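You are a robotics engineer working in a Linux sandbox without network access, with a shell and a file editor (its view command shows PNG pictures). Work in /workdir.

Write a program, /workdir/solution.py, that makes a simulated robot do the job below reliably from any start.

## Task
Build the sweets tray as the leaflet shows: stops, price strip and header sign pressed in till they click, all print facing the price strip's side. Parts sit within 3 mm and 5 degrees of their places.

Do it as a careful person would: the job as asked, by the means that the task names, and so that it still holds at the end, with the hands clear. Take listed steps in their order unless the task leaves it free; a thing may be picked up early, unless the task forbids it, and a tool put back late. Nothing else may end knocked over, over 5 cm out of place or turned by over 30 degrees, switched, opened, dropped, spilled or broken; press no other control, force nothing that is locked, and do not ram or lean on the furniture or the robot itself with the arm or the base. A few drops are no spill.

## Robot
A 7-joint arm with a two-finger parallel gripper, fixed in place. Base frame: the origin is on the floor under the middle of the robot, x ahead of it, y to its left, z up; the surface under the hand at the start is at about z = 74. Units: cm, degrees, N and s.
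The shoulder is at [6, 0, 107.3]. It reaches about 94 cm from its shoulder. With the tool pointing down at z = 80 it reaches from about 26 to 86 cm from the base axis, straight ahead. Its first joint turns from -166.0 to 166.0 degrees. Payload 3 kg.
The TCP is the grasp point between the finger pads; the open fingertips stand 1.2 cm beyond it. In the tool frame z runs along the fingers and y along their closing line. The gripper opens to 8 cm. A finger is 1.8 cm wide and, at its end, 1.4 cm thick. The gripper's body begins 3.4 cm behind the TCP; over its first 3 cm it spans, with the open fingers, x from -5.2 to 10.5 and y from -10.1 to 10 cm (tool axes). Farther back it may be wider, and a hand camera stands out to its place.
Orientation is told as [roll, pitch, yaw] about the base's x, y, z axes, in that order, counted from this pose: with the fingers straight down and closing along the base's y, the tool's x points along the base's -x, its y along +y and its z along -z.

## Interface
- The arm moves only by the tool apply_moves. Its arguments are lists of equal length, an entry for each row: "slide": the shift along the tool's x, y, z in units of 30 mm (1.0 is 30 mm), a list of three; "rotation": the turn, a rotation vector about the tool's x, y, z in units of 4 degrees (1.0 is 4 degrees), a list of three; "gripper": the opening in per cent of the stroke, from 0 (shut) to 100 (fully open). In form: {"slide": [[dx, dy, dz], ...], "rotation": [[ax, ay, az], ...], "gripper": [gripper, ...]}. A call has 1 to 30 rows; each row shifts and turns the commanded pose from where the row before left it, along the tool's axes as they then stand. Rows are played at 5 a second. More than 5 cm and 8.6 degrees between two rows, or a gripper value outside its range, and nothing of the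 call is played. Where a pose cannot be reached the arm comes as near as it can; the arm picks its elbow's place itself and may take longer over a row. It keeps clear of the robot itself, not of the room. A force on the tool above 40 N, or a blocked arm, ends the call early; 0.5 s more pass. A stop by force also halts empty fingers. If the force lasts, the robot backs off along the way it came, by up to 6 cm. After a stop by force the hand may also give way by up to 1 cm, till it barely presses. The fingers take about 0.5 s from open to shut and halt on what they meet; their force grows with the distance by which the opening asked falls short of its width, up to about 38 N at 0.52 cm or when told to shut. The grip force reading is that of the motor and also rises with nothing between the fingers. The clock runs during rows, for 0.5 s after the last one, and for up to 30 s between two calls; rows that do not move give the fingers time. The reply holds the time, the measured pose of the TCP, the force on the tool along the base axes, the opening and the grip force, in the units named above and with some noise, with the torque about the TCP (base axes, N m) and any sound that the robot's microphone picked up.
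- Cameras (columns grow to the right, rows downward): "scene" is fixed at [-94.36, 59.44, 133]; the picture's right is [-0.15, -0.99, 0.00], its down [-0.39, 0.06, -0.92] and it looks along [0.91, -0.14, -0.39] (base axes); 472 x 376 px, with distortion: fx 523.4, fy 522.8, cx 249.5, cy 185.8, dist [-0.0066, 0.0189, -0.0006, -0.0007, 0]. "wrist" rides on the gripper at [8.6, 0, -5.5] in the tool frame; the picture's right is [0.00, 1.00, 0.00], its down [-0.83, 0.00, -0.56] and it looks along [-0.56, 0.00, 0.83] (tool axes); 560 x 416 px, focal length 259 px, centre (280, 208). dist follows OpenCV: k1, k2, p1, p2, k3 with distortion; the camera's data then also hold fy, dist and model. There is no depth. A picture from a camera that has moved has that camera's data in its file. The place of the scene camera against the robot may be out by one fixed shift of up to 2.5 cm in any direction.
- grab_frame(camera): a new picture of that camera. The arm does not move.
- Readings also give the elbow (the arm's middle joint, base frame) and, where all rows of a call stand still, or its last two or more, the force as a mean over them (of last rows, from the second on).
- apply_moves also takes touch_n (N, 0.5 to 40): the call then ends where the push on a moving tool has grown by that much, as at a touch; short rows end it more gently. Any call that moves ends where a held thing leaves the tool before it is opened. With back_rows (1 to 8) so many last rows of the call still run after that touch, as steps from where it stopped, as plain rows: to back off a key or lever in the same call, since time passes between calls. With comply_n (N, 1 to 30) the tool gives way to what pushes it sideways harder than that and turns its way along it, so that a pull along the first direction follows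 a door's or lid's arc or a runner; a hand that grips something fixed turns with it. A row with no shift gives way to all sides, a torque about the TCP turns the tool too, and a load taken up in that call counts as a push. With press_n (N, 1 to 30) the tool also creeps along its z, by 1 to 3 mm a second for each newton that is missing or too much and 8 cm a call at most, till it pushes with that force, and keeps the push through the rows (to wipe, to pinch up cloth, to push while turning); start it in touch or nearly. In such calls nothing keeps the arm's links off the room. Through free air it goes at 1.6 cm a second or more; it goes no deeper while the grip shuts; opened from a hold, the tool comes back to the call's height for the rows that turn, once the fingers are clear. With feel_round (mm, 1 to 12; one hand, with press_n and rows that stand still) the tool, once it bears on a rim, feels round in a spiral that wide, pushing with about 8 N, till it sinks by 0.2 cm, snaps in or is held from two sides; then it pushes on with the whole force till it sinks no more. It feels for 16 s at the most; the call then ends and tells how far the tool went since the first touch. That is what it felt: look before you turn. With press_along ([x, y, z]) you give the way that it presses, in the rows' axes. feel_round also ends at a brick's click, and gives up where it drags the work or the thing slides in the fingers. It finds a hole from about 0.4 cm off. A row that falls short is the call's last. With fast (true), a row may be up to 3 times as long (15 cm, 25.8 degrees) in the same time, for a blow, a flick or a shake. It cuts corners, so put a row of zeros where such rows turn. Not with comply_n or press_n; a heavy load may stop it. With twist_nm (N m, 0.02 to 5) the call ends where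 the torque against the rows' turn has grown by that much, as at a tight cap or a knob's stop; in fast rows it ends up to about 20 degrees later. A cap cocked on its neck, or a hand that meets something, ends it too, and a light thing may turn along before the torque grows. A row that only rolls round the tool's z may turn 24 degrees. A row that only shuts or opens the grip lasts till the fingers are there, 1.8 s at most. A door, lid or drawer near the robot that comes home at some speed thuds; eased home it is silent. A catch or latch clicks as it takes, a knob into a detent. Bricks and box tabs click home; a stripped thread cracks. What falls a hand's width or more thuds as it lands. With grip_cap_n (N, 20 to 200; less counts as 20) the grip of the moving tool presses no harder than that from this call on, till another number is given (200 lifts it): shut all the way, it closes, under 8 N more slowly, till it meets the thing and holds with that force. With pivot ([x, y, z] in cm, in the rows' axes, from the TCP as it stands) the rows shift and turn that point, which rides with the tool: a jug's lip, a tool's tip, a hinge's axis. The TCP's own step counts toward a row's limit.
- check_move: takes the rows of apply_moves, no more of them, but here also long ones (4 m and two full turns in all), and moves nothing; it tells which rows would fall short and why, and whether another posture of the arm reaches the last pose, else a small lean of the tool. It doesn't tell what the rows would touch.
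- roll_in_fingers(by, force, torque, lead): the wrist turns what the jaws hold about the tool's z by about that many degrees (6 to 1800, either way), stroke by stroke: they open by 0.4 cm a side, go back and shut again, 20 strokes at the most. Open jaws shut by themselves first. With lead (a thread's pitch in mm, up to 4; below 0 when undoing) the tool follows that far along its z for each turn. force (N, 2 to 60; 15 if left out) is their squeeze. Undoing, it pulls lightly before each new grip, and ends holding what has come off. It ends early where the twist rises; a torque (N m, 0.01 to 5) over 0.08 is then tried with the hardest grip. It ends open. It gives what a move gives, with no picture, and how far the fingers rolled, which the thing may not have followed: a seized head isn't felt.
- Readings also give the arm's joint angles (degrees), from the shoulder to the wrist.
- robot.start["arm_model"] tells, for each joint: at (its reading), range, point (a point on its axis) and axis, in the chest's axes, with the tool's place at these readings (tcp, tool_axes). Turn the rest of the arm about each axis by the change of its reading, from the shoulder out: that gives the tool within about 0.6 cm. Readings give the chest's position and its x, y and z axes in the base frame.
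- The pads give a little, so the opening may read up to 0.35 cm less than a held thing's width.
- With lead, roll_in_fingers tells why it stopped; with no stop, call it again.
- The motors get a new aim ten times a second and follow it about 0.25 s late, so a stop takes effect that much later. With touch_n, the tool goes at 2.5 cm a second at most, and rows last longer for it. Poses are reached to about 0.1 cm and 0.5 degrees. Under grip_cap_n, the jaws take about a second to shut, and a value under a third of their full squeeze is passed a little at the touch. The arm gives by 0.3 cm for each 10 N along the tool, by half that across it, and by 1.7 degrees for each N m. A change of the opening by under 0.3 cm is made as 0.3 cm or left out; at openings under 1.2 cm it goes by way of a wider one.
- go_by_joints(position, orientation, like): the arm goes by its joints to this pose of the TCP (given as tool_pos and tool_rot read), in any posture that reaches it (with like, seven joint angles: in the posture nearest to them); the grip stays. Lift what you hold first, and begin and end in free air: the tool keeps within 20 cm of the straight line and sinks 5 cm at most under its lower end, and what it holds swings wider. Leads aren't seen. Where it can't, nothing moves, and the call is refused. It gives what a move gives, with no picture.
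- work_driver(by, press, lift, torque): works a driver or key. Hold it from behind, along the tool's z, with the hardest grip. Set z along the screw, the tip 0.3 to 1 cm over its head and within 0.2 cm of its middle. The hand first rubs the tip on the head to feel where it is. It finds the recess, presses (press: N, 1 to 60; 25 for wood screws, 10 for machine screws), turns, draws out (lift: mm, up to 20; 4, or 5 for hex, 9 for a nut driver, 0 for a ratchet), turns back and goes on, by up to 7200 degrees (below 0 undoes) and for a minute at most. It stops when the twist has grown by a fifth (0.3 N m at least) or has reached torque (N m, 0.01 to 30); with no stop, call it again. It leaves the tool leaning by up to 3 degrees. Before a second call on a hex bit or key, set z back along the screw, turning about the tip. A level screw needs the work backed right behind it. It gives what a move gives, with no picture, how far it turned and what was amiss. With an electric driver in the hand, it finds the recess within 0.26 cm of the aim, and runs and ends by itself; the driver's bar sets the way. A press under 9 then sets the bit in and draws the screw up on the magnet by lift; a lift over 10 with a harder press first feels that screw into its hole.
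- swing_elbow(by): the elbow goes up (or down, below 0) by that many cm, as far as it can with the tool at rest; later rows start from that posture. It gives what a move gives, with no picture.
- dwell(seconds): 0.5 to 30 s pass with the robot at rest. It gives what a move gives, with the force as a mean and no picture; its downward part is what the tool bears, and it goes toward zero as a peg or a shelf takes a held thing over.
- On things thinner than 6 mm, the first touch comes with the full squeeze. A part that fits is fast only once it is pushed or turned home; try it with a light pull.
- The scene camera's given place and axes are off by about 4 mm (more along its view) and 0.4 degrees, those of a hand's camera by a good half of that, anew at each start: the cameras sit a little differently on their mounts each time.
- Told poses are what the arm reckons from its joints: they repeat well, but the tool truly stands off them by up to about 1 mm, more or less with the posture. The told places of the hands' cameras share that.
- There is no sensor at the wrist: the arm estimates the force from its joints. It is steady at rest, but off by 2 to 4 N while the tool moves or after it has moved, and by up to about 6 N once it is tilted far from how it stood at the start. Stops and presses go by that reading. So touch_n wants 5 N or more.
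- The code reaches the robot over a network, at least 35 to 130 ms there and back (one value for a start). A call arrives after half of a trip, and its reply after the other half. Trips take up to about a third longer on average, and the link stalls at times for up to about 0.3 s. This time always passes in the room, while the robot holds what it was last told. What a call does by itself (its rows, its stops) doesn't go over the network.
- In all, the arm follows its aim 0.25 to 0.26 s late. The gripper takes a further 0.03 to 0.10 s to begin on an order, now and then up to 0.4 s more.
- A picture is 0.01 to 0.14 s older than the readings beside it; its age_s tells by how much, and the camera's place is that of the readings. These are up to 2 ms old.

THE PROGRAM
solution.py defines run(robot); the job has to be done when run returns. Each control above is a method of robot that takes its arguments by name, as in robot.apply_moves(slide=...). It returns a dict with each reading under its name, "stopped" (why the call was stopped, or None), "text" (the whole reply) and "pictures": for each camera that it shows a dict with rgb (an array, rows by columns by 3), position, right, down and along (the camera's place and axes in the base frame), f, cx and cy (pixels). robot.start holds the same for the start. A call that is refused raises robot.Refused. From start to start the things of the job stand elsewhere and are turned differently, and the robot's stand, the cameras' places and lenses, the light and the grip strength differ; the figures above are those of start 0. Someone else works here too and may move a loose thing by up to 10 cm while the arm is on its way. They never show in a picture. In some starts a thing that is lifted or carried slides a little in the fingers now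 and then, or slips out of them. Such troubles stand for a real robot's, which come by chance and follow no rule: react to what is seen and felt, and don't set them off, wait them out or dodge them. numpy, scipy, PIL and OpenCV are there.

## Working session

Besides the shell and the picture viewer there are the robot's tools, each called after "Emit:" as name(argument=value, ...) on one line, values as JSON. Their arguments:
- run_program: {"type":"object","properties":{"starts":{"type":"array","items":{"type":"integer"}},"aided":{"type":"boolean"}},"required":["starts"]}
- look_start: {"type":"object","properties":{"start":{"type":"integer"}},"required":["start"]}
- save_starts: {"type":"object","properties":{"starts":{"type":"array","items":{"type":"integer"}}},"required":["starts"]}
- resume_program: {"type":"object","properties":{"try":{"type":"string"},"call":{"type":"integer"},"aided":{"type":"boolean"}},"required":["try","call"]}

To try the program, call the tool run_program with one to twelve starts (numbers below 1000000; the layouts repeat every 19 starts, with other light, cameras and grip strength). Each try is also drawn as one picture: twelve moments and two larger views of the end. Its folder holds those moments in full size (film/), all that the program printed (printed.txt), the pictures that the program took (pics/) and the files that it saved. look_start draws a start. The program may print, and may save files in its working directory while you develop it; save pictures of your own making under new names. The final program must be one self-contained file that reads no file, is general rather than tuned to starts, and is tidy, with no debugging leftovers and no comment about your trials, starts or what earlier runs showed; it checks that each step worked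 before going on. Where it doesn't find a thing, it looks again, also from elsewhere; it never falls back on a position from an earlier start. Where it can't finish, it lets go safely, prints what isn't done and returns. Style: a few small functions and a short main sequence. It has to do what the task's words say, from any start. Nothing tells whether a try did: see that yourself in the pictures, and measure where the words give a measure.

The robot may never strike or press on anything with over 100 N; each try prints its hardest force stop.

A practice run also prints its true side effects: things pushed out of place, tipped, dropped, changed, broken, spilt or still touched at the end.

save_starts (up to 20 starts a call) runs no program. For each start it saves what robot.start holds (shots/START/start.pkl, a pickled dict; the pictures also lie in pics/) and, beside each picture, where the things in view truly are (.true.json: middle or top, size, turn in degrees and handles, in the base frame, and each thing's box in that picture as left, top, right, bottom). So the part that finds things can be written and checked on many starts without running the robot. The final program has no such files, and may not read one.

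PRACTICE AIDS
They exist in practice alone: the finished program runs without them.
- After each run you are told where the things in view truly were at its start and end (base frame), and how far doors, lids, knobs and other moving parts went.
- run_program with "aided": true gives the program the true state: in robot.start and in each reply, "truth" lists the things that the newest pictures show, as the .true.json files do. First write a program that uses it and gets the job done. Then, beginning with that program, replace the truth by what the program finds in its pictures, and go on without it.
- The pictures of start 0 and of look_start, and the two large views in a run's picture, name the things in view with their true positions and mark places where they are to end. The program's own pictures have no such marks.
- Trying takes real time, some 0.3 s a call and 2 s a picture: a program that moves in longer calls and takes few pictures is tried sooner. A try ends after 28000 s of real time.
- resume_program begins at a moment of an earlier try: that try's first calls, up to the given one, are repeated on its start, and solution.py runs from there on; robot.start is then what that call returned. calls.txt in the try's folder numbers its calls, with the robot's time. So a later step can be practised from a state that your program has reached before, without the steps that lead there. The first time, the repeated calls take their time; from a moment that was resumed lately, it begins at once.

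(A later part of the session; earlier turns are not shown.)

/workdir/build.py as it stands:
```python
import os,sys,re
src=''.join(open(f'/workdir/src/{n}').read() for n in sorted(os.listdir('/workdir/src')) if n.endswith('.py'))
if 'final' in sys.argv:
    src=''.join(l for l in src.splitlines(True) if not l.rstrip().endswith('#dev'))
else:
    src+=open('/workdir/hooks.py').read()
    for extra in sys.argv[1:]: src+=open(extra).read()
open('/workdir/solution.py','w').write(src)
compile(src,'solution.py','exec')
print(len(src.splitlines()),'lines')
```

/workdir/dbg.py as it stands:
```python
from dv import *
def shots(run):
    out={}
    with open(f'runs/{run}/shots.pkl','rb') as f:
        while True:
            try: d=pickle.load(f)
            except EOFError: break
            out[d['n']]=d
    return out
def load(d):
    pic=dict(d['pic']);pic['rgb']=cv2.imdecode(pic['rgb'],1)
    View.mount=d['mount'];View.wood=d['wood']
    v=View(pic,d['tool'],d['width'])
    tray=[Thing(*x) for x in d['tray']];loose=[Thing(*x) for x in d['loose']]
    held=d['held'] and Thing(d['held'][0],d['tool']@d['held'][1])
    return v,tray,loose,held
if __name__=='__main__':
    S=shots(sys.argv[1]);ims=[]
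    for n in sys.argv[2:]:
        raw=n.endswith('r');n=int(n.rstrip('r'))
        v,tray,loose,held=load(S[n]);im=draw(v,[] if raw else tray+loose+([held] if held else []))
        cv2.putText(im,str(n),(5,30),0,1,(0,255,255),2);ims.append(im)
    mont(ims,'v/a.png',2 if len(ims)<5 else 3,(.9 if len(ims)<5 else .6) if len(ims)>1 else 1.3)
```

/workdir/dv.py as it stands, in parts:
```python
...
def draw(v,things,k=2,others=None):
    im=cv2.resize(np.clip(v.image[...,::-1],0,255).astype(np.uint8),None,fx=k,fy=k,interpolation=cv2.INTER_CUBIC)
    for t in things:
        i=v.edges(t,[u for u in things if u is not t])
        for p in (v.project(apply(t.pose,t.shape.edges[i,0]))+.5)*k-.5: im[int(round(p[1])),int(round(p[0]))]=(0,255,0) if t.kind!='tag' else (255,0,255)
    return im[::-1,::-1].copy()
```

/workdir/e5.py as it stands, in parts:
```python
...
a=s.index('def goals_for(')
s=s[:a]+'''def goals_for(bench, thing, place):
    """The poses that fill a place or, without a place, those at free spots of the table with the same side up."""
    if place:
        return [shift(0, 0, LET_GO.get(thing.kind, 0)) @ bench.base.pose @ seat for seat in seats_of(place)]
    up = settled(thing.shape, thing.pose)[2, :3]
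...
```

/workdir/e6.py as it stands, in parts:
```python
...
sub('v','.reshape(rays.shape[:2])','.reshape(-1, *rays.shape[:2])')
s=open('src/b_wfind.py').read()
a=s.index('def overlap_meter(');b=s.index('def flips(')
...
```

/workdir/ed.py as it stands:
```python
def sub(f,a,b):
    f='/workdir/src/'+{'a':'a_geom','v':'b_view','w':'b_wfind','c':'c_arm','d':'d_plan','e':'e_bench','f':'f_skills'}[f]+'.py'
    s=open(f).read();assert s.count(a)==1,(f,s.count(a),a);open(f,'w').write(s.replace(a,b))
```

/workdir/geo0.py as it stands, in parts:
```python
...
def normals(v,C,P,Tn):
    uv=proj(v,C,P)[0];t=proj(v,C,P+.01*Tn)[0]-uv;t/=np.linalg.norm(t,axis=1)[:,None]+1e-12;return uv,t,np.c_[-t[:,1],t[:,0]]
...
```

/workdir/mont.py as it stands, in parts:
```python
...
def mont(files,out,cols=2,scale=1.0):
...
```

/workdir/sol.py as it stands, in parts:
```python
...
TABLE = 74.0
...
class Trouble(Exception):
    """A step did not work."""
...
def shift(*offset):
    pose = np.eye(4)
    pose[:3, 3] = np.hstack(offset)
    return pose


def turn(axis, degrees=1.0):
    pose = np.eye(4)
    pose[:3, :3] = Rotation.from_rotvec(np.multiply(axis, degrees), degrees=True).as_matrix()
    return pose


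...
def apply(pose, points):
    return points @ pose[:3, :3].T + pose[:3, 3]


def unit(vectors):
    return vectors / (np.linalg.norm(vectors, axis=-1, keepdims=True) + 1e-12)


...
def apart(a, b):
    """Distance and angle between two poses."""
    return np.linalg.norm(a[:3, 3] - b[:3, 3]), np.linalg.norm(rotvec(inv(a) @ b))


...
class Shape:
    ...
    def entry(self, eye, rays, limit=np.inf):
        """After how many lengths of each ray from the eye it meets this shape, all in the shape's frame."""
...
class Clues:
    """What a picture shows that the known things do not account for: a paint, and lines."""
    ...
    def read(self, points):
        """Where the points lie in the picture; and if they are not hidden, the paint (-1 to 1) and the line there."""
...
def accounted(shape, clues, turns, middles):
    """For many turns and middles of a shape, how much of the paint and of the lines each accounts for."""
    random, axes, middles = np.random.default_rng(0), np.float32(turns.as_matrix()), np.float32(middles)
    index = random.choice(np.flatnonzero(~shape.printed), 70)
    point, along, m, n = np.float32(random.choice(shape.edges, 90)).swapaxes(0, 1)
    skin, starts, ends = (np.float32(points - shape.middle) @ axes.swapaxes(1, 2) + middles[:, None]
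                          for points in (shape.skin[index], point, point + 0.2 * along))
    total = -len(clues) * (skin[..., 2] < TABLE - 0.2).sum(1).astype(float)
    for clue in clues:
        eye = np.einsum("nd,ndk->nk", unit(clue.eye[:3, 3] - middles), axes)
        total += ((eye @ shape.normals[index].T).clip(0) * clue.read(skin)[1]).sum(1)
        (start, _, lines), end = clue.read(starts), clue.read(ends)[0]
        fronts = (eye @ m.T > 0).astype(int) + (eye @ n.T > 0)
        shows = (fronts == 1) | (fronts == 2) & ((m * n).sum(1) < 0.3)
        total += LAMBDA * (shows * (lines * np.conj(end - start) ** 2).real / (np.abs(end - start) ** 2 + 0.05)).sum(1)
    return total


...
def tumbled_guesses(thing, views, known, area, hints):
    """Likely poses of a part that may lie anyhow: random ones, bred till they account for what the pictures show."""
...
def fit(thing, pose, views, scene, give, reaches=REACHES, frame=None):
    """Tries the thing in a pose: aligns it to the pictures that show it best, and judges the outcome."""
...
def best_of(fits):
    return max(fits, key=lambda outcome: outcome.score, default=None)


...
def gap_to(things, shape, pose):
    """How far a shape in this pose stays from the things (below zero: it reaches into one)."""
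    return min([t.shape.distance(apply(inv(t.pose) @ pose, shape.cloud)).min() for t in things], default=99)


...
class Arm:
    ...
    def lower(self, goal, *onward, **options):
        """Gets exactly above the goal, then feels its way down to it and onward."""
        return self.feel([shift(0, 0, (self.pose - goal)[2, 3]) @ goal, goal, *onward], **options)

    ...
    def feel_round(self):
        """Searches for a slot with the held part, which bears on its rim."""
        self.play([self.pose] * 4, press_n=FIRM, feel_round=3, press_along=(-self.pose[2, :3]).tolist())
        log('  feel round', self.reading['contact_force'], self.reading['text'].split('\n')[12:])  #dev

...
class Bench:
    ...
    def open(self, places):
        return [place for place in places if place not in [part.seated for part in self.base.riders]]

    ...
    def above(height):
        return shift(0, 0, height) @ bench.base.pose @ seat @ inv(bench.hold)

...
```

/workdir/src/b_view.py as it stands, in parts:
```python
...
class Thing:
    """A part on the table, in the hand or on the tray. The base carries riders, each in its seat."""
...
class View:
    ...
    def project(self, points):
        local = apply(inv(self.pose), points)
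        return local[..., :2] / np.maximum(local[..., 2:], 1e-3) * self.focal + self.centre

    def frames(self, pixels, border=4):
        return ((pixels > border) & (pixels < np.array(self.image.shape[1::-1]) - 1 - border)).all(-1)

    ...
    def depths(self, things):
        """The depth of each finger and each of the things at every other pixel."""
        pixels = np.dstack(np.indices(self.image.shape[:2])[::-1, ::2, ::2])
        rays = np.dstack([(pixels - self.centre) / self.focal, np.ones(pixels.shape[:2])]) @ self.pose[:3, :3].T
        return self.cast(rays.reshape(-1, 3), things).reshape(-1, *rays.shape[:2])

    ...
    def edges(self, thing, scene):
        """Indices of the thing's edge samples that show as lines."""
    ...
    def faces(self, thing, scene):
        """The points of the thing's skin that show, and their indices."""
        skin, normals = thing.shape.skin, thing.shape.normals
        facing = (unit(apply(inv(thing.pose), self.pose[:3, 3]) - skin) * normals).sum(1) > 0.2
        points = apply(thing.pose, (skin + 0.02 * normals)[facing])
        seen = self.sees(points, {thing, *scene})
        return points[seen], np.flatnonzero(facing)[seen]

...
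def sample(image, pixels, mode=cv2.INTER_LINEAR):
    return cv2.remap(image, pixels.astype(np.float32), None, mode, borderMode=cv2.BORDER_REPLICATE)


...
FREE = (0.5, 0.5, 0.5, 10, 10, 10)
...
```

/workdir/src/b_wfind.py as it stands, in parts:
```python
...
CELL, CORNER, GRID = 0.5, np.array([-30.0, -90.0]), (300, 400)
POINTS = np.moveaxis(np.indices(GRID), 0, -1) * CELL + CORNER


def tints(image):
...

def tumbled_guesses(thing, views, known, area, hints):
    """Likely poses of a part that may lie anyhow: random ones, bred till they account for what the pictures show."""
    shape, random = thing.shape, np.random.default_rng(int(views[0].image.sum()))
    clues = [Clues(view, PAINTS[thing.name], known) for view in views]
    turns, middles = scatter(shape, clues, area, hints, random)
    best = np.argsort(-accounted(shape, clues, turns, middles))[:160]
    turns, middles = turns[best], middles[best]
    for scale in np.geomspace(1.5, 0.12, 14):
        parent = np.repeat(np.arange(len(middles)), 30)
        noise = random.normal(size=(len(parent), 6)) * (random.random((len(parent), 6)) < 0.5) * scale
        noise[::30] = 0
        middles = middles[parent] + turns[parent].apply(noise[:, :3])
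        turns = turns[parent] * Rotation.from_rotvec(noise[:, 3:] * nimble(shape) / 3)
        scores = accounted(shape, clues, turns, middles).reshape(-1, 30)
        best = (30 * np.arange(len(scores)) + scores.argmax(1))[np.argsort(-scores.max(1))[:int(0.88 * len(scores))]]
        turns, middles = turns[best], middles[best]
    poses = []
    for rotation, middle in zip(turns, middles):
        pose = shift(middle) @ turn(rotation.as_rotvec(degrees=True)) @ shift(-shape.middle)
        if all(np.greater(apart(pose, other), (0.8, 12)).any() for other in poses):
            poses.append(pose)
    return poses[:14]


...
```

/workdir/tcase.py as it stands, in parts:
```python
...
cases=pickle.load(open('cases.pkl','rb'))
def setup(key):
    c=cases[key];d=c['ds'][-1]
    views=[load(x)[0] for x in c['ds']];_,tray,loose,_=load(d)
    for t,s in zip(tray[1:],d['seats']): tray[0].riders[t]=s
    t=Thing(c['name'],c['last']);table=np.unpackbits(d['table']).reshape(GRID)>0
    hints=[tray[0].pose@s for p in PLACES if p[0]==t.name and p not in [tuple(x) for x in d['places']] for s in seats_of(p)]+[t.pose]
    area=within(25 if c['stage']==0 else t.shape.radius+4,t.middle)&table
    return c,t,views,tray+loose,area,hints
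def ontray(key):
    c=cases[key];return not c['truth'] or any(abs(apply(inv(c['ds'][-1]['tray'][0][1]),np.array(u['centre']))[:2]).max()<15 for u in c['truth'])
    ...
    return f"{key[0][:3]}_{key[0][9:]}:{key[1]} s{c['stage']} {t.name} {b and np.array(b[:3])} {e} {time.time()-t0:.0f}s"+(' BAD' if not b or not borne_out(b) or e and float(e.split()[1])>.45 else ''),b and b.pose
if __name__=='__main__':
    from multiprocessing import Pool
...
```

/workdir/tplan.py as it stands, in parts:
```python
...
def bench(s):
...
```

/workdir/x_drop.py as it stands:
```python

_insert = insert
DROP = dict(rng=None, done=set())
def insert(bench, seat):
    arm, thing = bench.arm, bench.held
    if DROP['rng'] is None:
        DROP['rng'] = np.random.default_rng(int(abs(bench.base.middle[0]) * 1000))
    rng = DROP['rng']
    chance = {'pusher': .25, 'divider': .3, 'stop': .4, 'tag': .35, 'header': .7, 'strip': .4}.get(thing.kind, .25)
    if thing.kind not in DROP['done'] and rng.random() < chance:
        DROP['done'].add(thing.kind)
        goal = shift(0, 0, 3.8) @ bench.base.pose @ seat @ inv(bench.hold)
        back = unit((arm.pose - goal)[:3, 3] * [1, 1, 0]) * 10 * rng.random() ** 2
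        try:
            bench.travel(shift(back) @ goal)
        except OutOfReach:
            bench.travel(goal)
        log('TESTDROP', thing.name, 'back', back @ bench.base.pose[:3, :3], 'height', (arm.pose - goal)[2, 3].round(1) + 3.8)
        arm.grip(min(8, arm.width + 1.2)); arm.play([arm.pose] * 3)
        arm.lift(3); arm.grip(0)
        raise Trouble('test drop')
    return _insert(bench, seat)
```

```bash
cd /workdir && export OMP_NUM_THREADS=1 OPENBLAS_NUM_THREADS=1 && cat dv.py | head -40; cat > t24.py <<'E'
from tcase import *
for key in [k for k in cases if k[0].endswith('4007') and k[1] in (67,71) or k[0].endswith('4001') and k[1]==57]:
    c,t,views,known,area,hints=setup(key)
    u=c['truth'][0];print(key,u['centre'],t.middle,[x['centre'] for x in c['truth']])
    clues=[Clues(v,'white',known) for v in views]
    rng=np.random.default_rng(0)
    R=Rotation.random(40000,random_state=1);M=np.array(u['centre'])+rng.normal(size=(40000,3))*.15
    s=accounted(t.shape,clues,R,M)
    f=best_of(fit(t,fit(t,shift(M[k])@turn(R[k].as_rotvec(degrees=True))@shift(-t.shape.middle),views,known,FREE).pose,views,known,FREE) for k in np.argsort(-s)[:30])
    def sc(p):
        out=[]
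        for L in (0,1):
            sol.LAMBDA=L;out.append(accounted(t.shape,clues,Rotation.from_matrix(p[None,:3,:3]),apply(p,t.shape.middle)[None])[0])
        sol.LAMBDA=1.5
        return np.round([out[0],out[1]-out[0]])
    print('true',sc(f.pose),np.array(f[:3]),gap_to(known,t.shape,f.pose),apply(f.pose,t.shape.middle))
    G=tumbled_guesses(t,views,known,area,hints)[:4]
    for p in G:
        g=fit(t,p,views,known,FREE)
        print('  ',sc(p),np.round(apart(p,f.pose),1),np.array(g[:3]),round(gap_to(known,t.shape,p),2),apply(p,t.shape.middle))
    if key[1]==67:
        ims=[]
        for v,cl in zip(views,clues):
            ims.append(draw(v,[Thing('divider',G[0])]))
            m=cl.maps[1:-1,1:-1];im=np.dstack([(m[...,0]+1)*80]*3);im[...,2]+=np.hypot(m[...,1],m[...,2])*200
            ims.append(cv2.resize(im.clip(0,255).astype(np.uint8),ims[-1].shape[1::-1]))
        mont(ims,'v/a.png',4,.45)
E
python t24.py
```

```text
import pickle,glob,time,sys
from mont import mont
src=''.join(open(f'/workdir/src/{n}').read() for n in sorted(__import__('os').listdir('/workdir/src')) if n.endswith('.py'))
src+=open('/workdir/hooks.py').read()
if open('/workdir/sol.py').read()!=src:
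    import os;open(f'/tmp/sol{os.getpid()}','w').write(src);os.system(f'cp /tmp/sol{os.getpid()} /workdir/sol.tmp{os.getpid()}; mv /workdir/sol.tmp{os.getpid()} /workdir/sol.py')
from sol import *
import sol
TN={'display tray base':'base','narrow notched rail':'narrow rail','wide notched rail':'wide rail','lane divider':'divider','spring pusher':'pusher','price tag':'tag','front stop':'stop','price strip':'strip','header sign':'header'}
def tpose(t):
    k=TN[t['name']];x,y,z=t['centre']
    if k=='stop' and z<75:
        P=turn(Z,t['yaw'])@turn(X,97);c=apply(P,SHAPES[k].middle);return shift(x-c[0],y-c[1],74.73)@P
    return shift(x,y,74)@turn(Z,t['yaw'])
def survey(path):
    st,out=pickle.load(open(path+'/survey.pkl','rb'));tr=[]
    for o in out:
        for t in o['truth']:
            if t['name'] in TN and not any(u['name']==t['name'] and np.allclose(u['centre'],t['centre'],atol=1) for u in tr): tr.append(t)
    return st,[View(o['pictures']['wrist'],o['pose'],8.0) for o in out],[Thing(TN[t['name']],tpose(t)) for t in tr]
def draw(v,things,k=2,others=None):
    im=cv2.resize(np.clip(v.image[...,::-1],0,255).astype(np.uint8),None,fx=k,fy=k,interpolation=cv2.INTER_CUBIC)
    for t in things:
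        i=v.edges(t,[u for u in things if u is not t])
        for p in (v.project(apply(t.pose,t.shape.edges[i,0]))+.5)*k-.5: im[int(round(p[1])),int(round(p[0]))]=(0,255,0) if t.kind!='tag' else (255,0,255)
    return im[::-1,::-1].copy()
('031_start4001', 57) [51.7, 47.8, 80.5] [52.53 49.23 90.08] [[51.7, 47.8, 80.5]]
true [ 4. 45.] [2.56 0.98 0.59] -0.14212588483996544 [51.53 47.86 80.59]
   [ 4. 55.] [  1.1 177.4] [2.14 0.83 0.32] -0.38 [51.65 46.19 81.2 ]
   [12. 50.] [ 1.1 30.9] [2.21 0.88 0.36] -0.56 [52.79 47.62 80.36]
   [16. 46.] [ 1.5 10. ] [2.14 0.9  0.34] -0.42 [52.16 46.82 79.57]
   [17. 45.] [ 1.2 16.4] [2.18 0.82 0.37] -0.41 [52.25 46.56 79.84]
('031_start4007', 67) [50.4, 39.3, 78.1] [50.12 43.34 90.06] [[50.4, 39.3, 78.1]]
true [ 7. 46.] [2.71 0.98 0.74] -0.013873022257248957 [50.42 39.31 78.12]
   [ 2. 69.] [  2.  138.2] [2.06 0.76 0.32] -0.41 [48.18 41.85 79.89]
   [17. 58.] [  1.6 110.5] [2.18 0.78 0.43] -0.25 [48.57 40.84 80.7 ]
   [19. 55.] [  2.3 108.9] [2.25 0.82 0.46] -0.41 [48.85 40.87 79.85]
   [15. 56.] [  1.7 107.9] [2.26 0.84 0.45] -0.41 [49.43 41.53 80.39]
('031_start4007', 71) [50.4, 39.3, 78.1] [58.45 36.58 78.87] [[50.4, 39.3, 78.1]]
true [21. 63.] [2.88 0.99 0.9 ] 0.016764289075016814 [50.41 39.3  78.15]
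   [22. 70.] [  2.2 118. ] [2.13 0.83 0.36] -0.41 [48.5  41.15 79.85]
   [22. 66.] [ 2.5 88.4] [2.24 0.92 0.38] -0.4 [49.28 40.19 79.45]
   [15. 70.] [ 2.2 76. ] [2.25 0.84 0.49] -0.26 [50.98 41.47 81.06]
   [20. 66.] [ 1.  20.1] [2.18 0.97 0.36] -0.41 [49.84 39.73 78.43]
```

View /workdir/v/a.png

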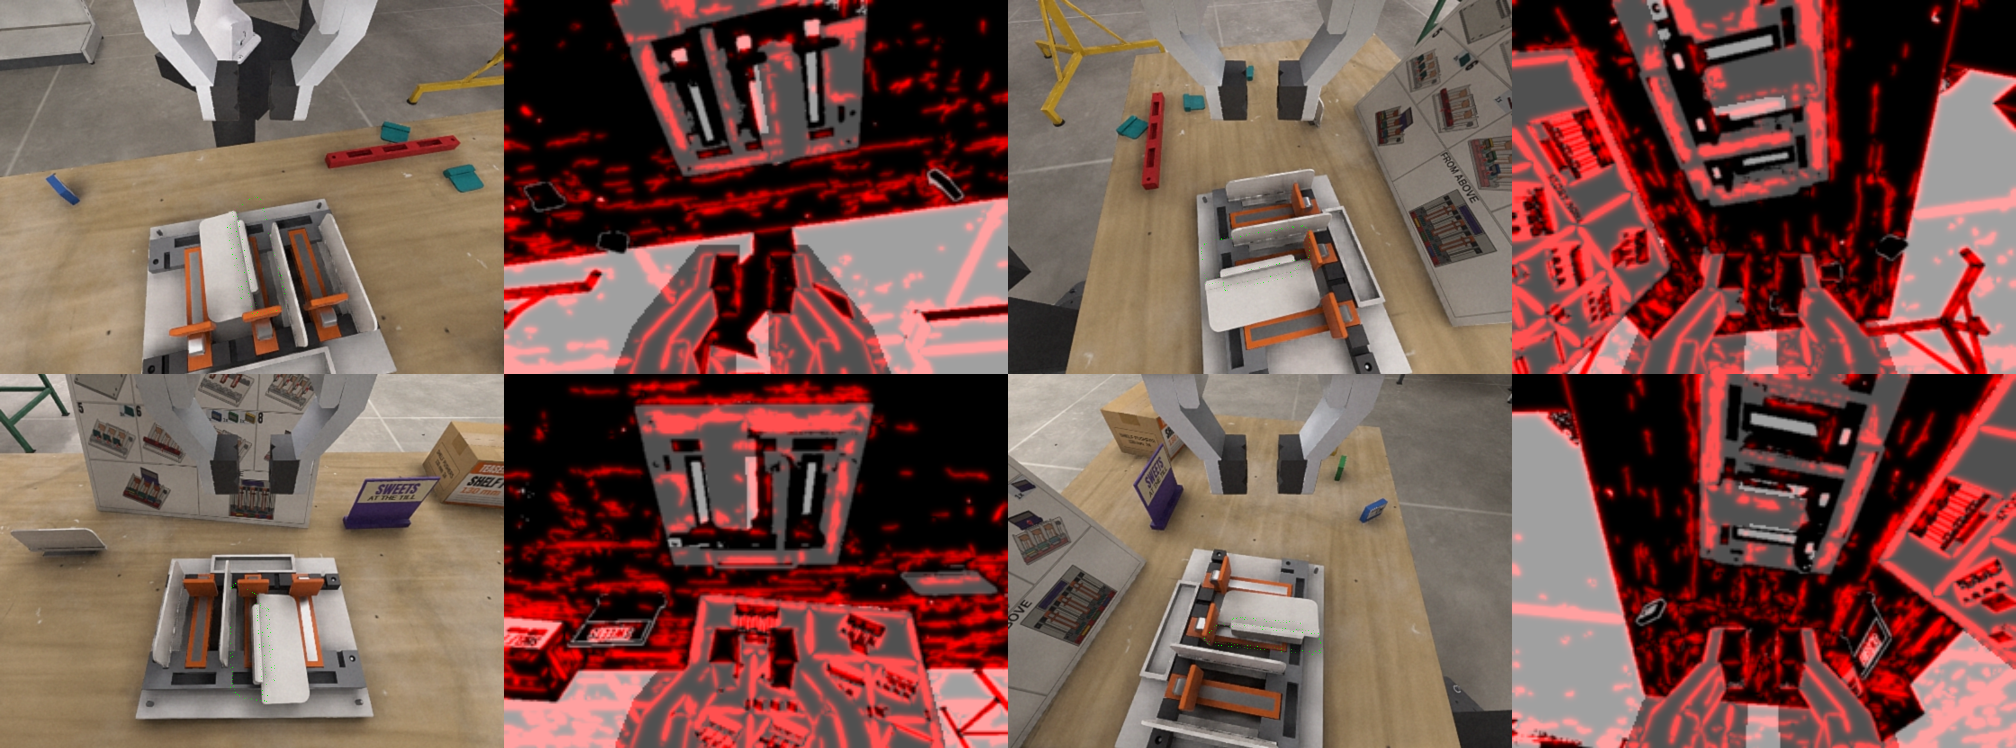

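```bash
cd /workdir && export OMP_NUM_THREADS=1 OPENBLAS_NUM_THREADS=1 && cat ed.py && cat > t25.py <<'E'
from tcase import *
import os
P=dict(w=(1.5,4),base=0,lam=1.5,cap=9,vis=0,canny=(22,40))
def strange_lines(view, known):
    found = cv2.Canny(view.image.astype(np.uint8), *P['canny'], L2gradient=True) > 0
    own = np.zeros(found.shape, np.uint8)
    for thing in known:
        points = apply(thing.pose, thing.shape.edges[view.edges(thing, known), 0])
        own[tuple(view.project(points).round().astype(int).T[::-1])] = 1
    slope = sum(cv2.Sobel(view.image, cv2.CV_32F, *order) * part for order, part in (((0, 1), 1), ((1, 0), -1j)))
    lines = (slope ** 2).sum(-1)
    lines = unit(np.dstack([lines.real, lines.imag])) * (found & (cv2.dilate(own, np.ones((5, 5))) == 0))[..., None]
    return sum(width * cv2.GaussianBlur(lines, (0, 0), width) for width in P['w'])*2/len(P['w'])
DIRS=unit(np.random.default_rng(1).normal(size=(300,3)))
@functools.cache
def samples(shape):
    random=np.random.default_rng(0)
    index = random.choice(np.flatnonzero(~shape.printed), 70)
    point, along, m, n = np.float32(random.choice(shape.edges, 90)).swapaxes(0, 1)
    pts=np.r_[shape.skin[index]+.02*shape.normals[index],point+.02*(m+n)]
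    vis=np.array([shape.entry(shape.middle+30*d,pts-shape.middle-30*d,1)>1 for d in DIRS])
    return index,point,along,m,n,vis
def accounted(shape, clues, turns, middles):
    axes, middles = np.float32(turns.as_matrix()), np.float32(middles)
    index,point,along,m,n,vis=samples(shape)
    skin, starts, ends = (np.float32(points - shape.middle) @ axes.swapaxes(1, 2) + middles[:, None]
                          for points in (shape.skin[index], point, point + 0.2 * along))
    total = -len(clues) * (skin[..., 2] < TABLE - 0.2).sum(1).astype(float)
    for clue in clues:
        eye = np.einsum("nd,ndk->nk", unit(clue.eye[:3, 3] - middles), axes)
        V=vis[(eye@DIRS.T.astype(np.float32)).argmax(1)] if P['vis'] else np.ones((1,160),bool)
        total += ((eye @ shape.normals[index].T).clip(0) * clue.read(skin)[1]*V[:,:70]).sum(1)
        (start, _, lines), end = clue.read(starts), clue.read(ends)[0]
        fronts = (eye @ m.T > 0).astype(int) + (eye @ n.T > 0)
        shows = ((fronts == 1) | (fronts == 2) & ((m * n).sum(1) < 0.3))&V[:,70:]
        r=(lines * np.conj(end - start) ** 2).real / (np.abs(end - start) ** 2 + 0.05)
        total += P['lam'] * (shows * (np.minimum(r,P['cap'])-P['base'])).sum(1)
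    return total
sol.strange_lines=strange_lines;sol.accounted=accounted
if __name__=='__main__':
    from multiprocessing import Pool
    keys=[k for k in cases if ontray(k) and (sys.argv[1]=='all' or cases[k]['name']==sys.argv[1])]
    P0=dict(P)
    for a in sys.argv[2:]:
        P.update(P0);P.update(eval(f'dict({a})'))
        with Pool(2) as pool: out=pool.map(test,keys,1)
        print(a,sum('BAD' in s for s,p in out),'bad of',len(out),[s.split()[0] for s,p in out if 'BAD' in s],'mean score',np.mean([float(s.split('[')[1].split()[0]) if '[' in s else 0 for s,p in out]).round(3),flush=True)
E
time python t25.py divider 'vis=1' 'vis=1,base=.15' 'vis=1,w=(1.5,)' 'w=(1.5,)' 'base=.2' 'vis=1,cap=.5' 'vis=1,canny=(35,70)' 'canny=(35,70)' 'vis=1,lam=3' 'vis=1,w=(1,2.5)'
```

```text
def sub(f,a,b):
    f='/workdir/src/'+{'a':'a_geom','v':'b_view','w':'b_wfind','c':'c_arm','d':'d_plan','e':'e_bench','f':'f_skills'}[f]+'.py'
    s=open(f).read();assert s.count(a)==1,(f,s.count(a),a);open(f,'w').write(s.replace(a,b))
vis=1 0 bad of 10 [] mean score 2.601
vis=1,base=.15 1 bad of 10 ['031_4001:57'] mean score 2.554
vis=1,w=(1.5,) 3 bad of 10 ['031_4001:57', '031_4001:61', '031_4007:71'] mean score 2.503
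w=(1.5,) 1 bad of 10 ['031_4007:71'] mean score 2.566
base=.2 1 bad of 10 ['031_4001:61'] mean score 2.551
vis=1,cap=.5 1 bad of 10 ['031_4001:57'] mean score 2.575
vis=1,canny=(35,70) 1 bad of 10 ['031_4001:57'] mean score 2.571
canny=(35,70) 3 bad of 10 ['031_4001:57', '031_4007:67', '031_4007:71'] mean score 2.495
vis=1,lam=3 2 bad of 10 ['031_4001:61', '031_4007:71'] mean score 2.526
vis=1,w=(1,2.5) 1 bad of 10 ['031_4007:71'] mean score 2.567
real	5m6.034s
user	9m24.475s
sys	0m29.476s
```

```bash
cd /workdir && export OMP_NUM_THREADS=1 OPENBLAS_NUM_THREADS=1 && cp -r src old/src_032a && python - <<'E'
from ed import sub
s=open('src/b_wfind.py').read()
a=s.index('def accounted(');b=s.index('def tumbled_guesses')
new='''@functools.cache
def probes(shape):
    """Points about a shape's middle, on its skin and in pairs along its edges, and how each shows from the SIDES."""
    random = np.random.default_rng(0)
    index = random.choice(np.flatnonzero(~shape.printed), 70)
    point, along, m, n = random.choice(shape.edges, 90).swapaxes(0, 1)
    skin, point = shape.skin[index] + 0.02 * shape.normals[index], point + 0.02 * (m + n)
    bare_skin, bare_edges = (np.array([shape.entry(eye, points - eye, 1) > 1 for eye in shape.middle + 30 * SIDES])
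                             for points in (skin, point))
    fronts = (SIDES @ m.T > 0).astype(int) + (SIDES @ n.T > 0)
    return ([np.float32(points - shape.middle) for points in (skin, point, point + 0.2 * along)],
            bare_skin * (SIDES @ shape.normals[index].T).clip(0),
            bare_edges & ((fronts == 1) | (fronts == 2) & ((m * n).sum(1) < 0.3)))


def accounted(shape, clues, turns, middles):
    """For many turns and middles of a shape, how much of the paint and of the lines each accounts for."""
    (points, faces, edges), axes, middles = probes(shape), np.float32(turns.as_matrix()), np.float32(middles)
    skin, starts, ends = (some @ axes.swapaxes(1, 2) + middles[:, None] for some in points)
    total = -len(clues) * (skin[..., 2] < TABLE - 0.2).sum(1).astype(float)
    for clue in clues:
        side = (np.einsum("nd,ndk->nk", clue.eye[:3, 3] - middles, axes) @ SIDES.T).argmax(1)
        (start, _, lines), end = clue.read(starts), clue.read(ends)[0]
        along = (lines * np.conj(end - start) ** 2).real / (np.abs(end - start) ** 2 + 0.05)
        total += (faces[side] * clue.read(skin)[1]).sum(1) + 1.5 * (edges[side] * along).sum(1)
    return total


def nimble(shape):
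    """The turns about a shape's axes, in radians, that move its ends by some 3 cm."""
    return 6 / np.hypot(*(np.roll(shape.high - shape.low, k) for k in (1, 2)))


def scatter(shape, clues, area, hints, random, count=12000):
    """Random turns and middles: anyhow where the paint shows, and about the hints."""
    spots = np.c_[random.choice(POINTS[area], 30 * count), TABLE + 11 * random.random(30 * count) ** 1.5]
    weights = np.exp(24 * sum(clue.read(spots)[1] for clue in clues) / np.clip(len(clues), 4, 7))
    turns, middles = [random.normal(size=(count, 4))], [random.choice(spots, count, p=weights / weights.sum())]
    for hint in hints:
        twist, slip = random.normal(size=(2, count // len(hints), 3)) * random.random((2, count // len(hints), 3))
        turns.append((Rotation.from_matrix(hint[:3, :3]) * Rotation.from_rotvec(twist * nimble(shape))).as_quat())
        middles.append(apply(hint, shape.middle) + slip * (3, 3, 2))
    return Rotation.from_quat(np.concatenate(turns)), np.concatenate(middles)


'''
open('src/b_wfind.py','w').write(s[:a]+new+s[b:])
sub('w','''POINTS = np.moveaxis(np.indices(GRID), 0, -1) * CELL + CORNER
''','''POINTS = np.moveaxis(np.indices(GRID), 0, -1) * CELL + CORNER
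SIDES = np.float32(unit(np.random.default_rng(0).normal(size=(600, 3))))
''')
E
time python tcase.py tray; time python tcase.py table
```

```text
031_4001:57 s0 divider [2.13 0.89 0.36] err 3.1 tilt 44/18 6s BAD
1 bad of 41
023_1901:97 s0 stop [2.13 0.78 0.43] err 0.5 tilt 0/180 4s BAD
1 bad of 34
real	1m48.378s
user	3m19.092s
sys	0m9.565s

real	1m14.336s
user	2m16.522s
sys	0m8.321s
```

```bash
cd /workdir && export OMP_NUM_THREADS=1 OPENBLAS_NUM_THREADS=1 && python - <<'E'
from ed import sub
sub('f','''    arm.lower(above(2.3))
    for _ in range(2):''','''    if arm.lower(above(2.3)):
        raise Trouble(f"something is in the way of the {thing.name}")
    for _ in range(2):''')
sub('f','''        if arm.width > 0.1 and (arm.pose - above(depth))[2, 3] > 0.5:
            arm.feel_round()''','''        if (arm.pose - above(0))[2, 3] > 2.0:
            raise Trouble(f"something lies on the seat of the {thing.name}")
        if arm.width > 0.1 and (arm.pose - above(depth))[2, 3] > 0.5:
            arm.feel_round()''')
sub('f','''            effort[len(bench.base.riders)] += 2
''','''            effort[len(bench.base.riders)] += 2
            bench.sought.clear()
''')
E
grep -h "inserted" runs/0{17,19,23,31}*/printed.txt | awk '{for(i=1;i<=NF;i++) if($i=="left") print $(i+1)}' | sort -g | tail -60 | tr '\n' ' '; ls runs | cut -c1-3 | sort | uniq -c | tr '\n' ' '; cat hooks.py; cat ov.sh
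cat > t26.py <<'E'
from dbg import *
import glob,os
ims=[];seen=set()
for f in sorted(glob.glob('runs/0[123]*/shots.pkl'))[::-1]:
    run=f.split('/')[1];n=int(run.split('start')[1].split('_')[0]) if 'start' in run else None
    if n is None or n%19 in seen: continue
    try: S=shots(run)
    except Exception as e: continue
    best=None
    for k in list(S)[16:60]:
        d=S[k];L=[p for nm,p in d['loose'] if nm=='leaflet']
        if not L: continue
        v=load(d)[0];P=L[0]@turn(X,-29)
        g=np.dstack(np.meshgrid(np.linspace(-21,21,420),[-.15],np.linspace(20,0,200),indexing='xy')[::2][::-1]) if 0 else None
        xs,zs=np.meshgrid(np.linspace(-2,21,330),np.linspace(19,0,270))
        px=v.project(apply(P,np.dstack([xs,0*xs-.15,zs])))
        q=(v.frames(px)&(v.depths([]).min(0)[(px[...,1]/2).astype(int).clip(0,207),(px[...,0]/2).astype(int).clip(0,279)]==np.inf))[150:260,90:250].mean()**6*np.linalg.norm(px[200,100]-px[200,240])
        if best is None or q>best[0]: best=q,sample(v.image,px)
    if best:
        im=(best[1][...,::-1]*1.3).clip(0,255).astype(np.uint8).copy();cv2.putText(im,str(n%19),(5,30),0,1,(0,0,255),2);ims.append(im);seen.add(n%19)
mont(ims,'v/a.png',5,1.0);print(sorted(seen))
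E
python t26.py
```

```text
0.19 0.19 0.19 0.19 0.2 0.2 0.2 0.2 0.2 0.2 0.2 0.21 0.21 0.21 0.21 0.21 0.22 0.22 0.22 0.23 0.23 0.24 0.31 0.38 0.52 0.77 1.2 1.29 1.38 1.69 1.73 1.75 1.75 1.81 1.82 1.91 1.92 2.46 4.58 4.74 5.05 5.22 5.4 5.55 5.69 5.77 5.81 5.96 5.99 5.99 6.0 6.13 6.21 6.23 6.23 6.24 6.25 6.26 6.26 6.33       1 002       1 003       1 004       1 005       1 006       7 007       1 008       2 009       1 010       6 011      10 012       4 013       1 014       1 015       1 016      12 017       1 018      12 019      12 020       1 021       1 022      12 023       1 029       1 030       8 031 
import pickle, time, traceback
np.set_printoptions(precision=2, suppress=True, linewidth=200)
DEV = dict(n=0, bench=None, shots=[], truth=[], calls=0)
TN = {'display tray base': 'base', 'narrow notched rail': 'narrow rail', 'wide notched rail': 'wide rail', 'lane divider': 'divider', 'spring pusher': 'pusher', 'price tag': 'tag', 'front stop': 'stop', 'price strip': 'strip', 'header sign': 'header'}
def log(*a):
    b = DEV['bench']
    print(f"[{b.arm.reading['t'] if b else 0:5.0f} p{DEV['n']}]", *[[x[:200] for x in v if not x.startswith('chest')] if isinstance(v, list) and v and isinstance(v[0], str) else v for v in a])
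def offset(a, b, frame):
    d = inv(frame) @ b @ inv(a) @ frame
    return np.r_[d[:3, 3], rotvec(d)]
def told(t):
    return np.r_[t.middle, np.degrees(np.arctan2(t.pose[1, 0], t.pose[0, 0])), t.pose[2, :3]].round(1)
def keep(bench, reply, view):
    DEV['bench'] = bench; DEV['n'] += 1; DEV['truth'] = reply.get('truth', [])
    pic = dict(reply['pictures']['wrist'])
    pic['rgb'] = cv2.imencode('.png', pic['rgb'])[1]
    st = lambda ts: [(t.name, t.pose) for t in ts]
    with open('shots.pkl', 'ab') as f:
        pickle.dump(dict(n=DEV['n'], pic=pic, tool=bench.arm.pose, width=bench.arm.width, mount=View.mount, wood=View.wood, tray=st(bench.base.group * (bench.base not in bench.lost)), loose=st(bench.loose), lost=st(bench.lost),
                     held=bench.held and (bench.held.name, bench.hold), truth=DEV['truth'], t=bench.arm.reading['t'], seats=list(bench.base.riders.values()), places=[t.seated for t in bench.base.riders], first=bench.first_hold, table=np.packbits(bench.table) if bench.table is not None else None), f)
def wrong(t, pose=None):
    pose = t.pose if pose is None else pose
    m = apply(pose, t.shape.middle)
    c = [u for u in DEV['truth'] if TN.get(u['name']) == t.kind and 'centre' in u]
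    if not c: return ''
    u = min(c, key=lambda u: np.linalg.norm(m - u['centre']))
    return f"err {(m - u['centre']).round(1) + 0.} tilt {np.degrees(np.arccos(pose[2, 2].clip(-1, 1))):.0f}/{u['tilt']}"
def note(t, f, show, wanted):
    d = apart(t.pose, f.pose)
    with open('track.txt', 'a') as o:
        print(DEV['n'], t.name.replace(' ', '_'), int(wanted), f'{show:.2f} {f.paint:.2f} {f.edges:.2f} {d[0]:.2f} {d[1]:.1f}', wrong(t, f.pose), file=o)
    if f.paint + f.edges < 1.1 or f.edges < .4 or d[0] > .3:
        log('  see', t.name, f'show {show:.2f} paint {f.paint:.2f} edges {f.edges:.2f} moved {d[0]:.2f} {d[1]:.1f}', wanted, wrong(t, f.pose))
_run = run
def run(robot):
    t = time.time()
    try:
        _run(robot)
    finally:
        log('real time', round(time.time() - t), 'cpu', round(time.process_time()))
        for _ in range(30): print(' ' * 99)
for d in runs/$1_*; do echo "== ${d#*start} $(grep -c twist $d/printed.txt)tw"; grep -hE "Trying|SLID|Stopped|built|no click|feel round|DRAG|Traceback|UNTWIST|in recover" $d/printed.txt | cut -c1-${2:-130}; done
[0, 1, 2, 3, 4, 5, 6, 7, 8, 9, 10, 11, 12, 13, 14, 15, 16, 17, 18]
```

View /workdir/v/a.png

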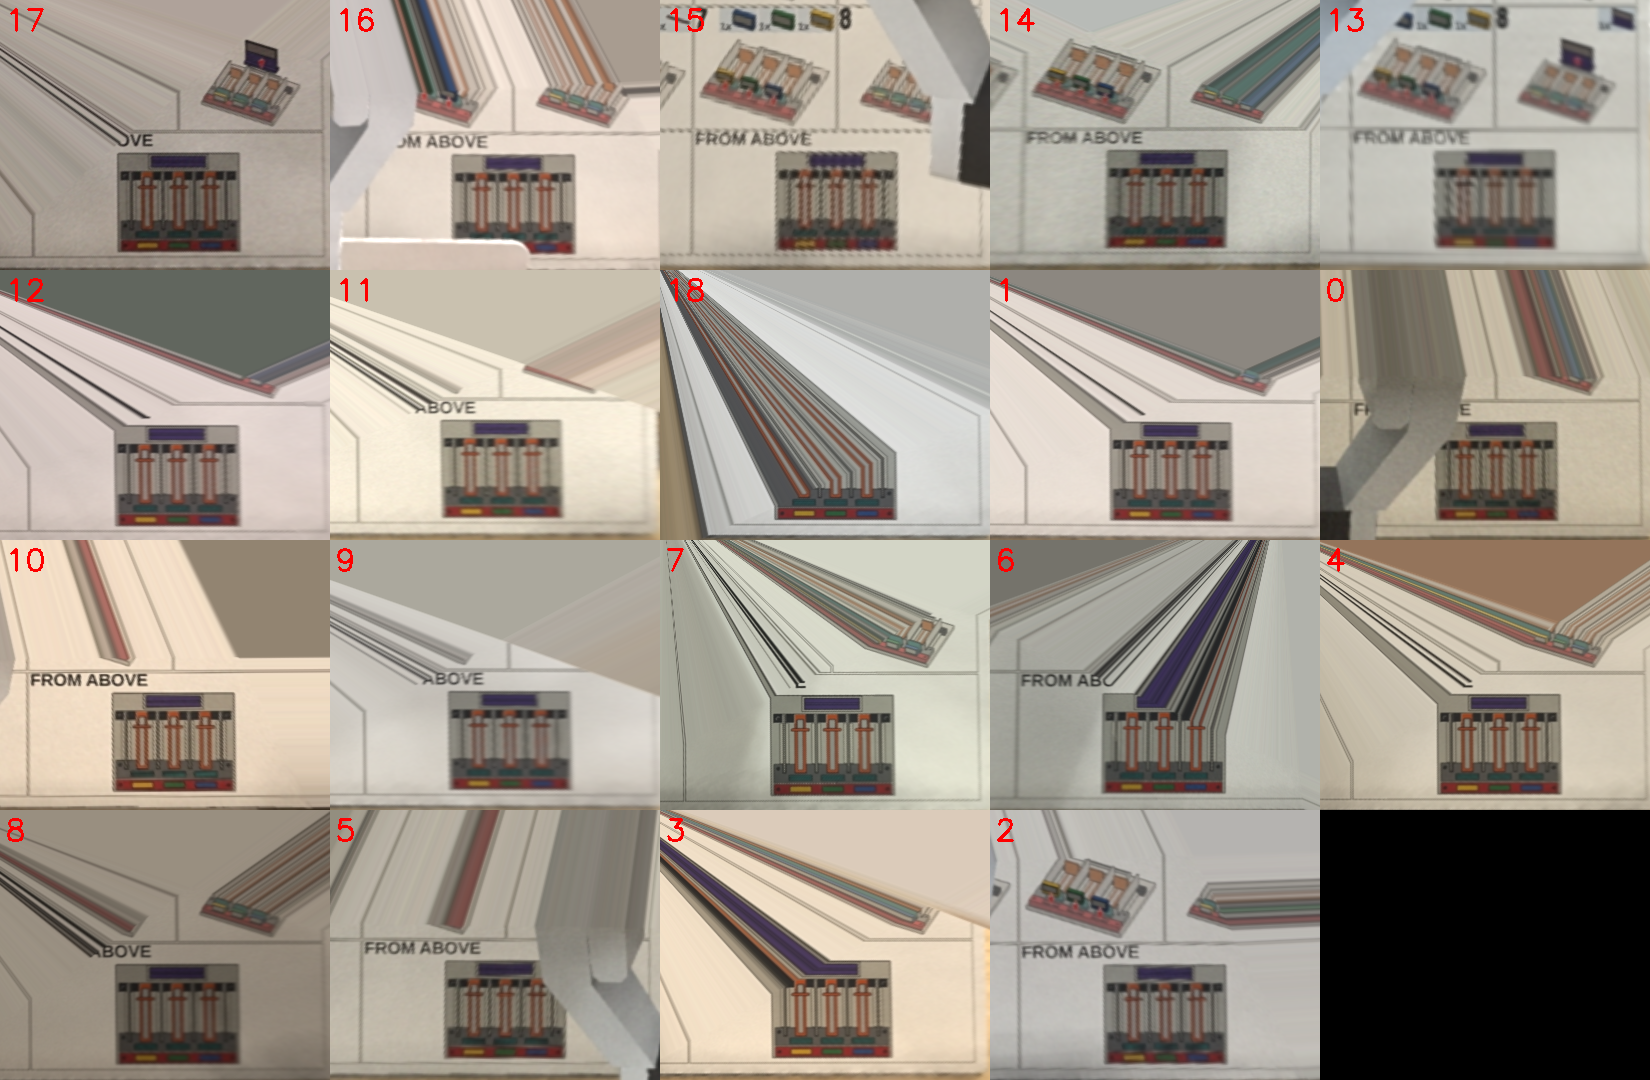

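```bash
cd /workdir && python - <<'E'
from ed import sub
sub('f','above(0))[2, 3] > 2.0:','above(0))[2, 3] > 2.1:')
E
python build.py x_drop.py
```

```text
1912 lines
```

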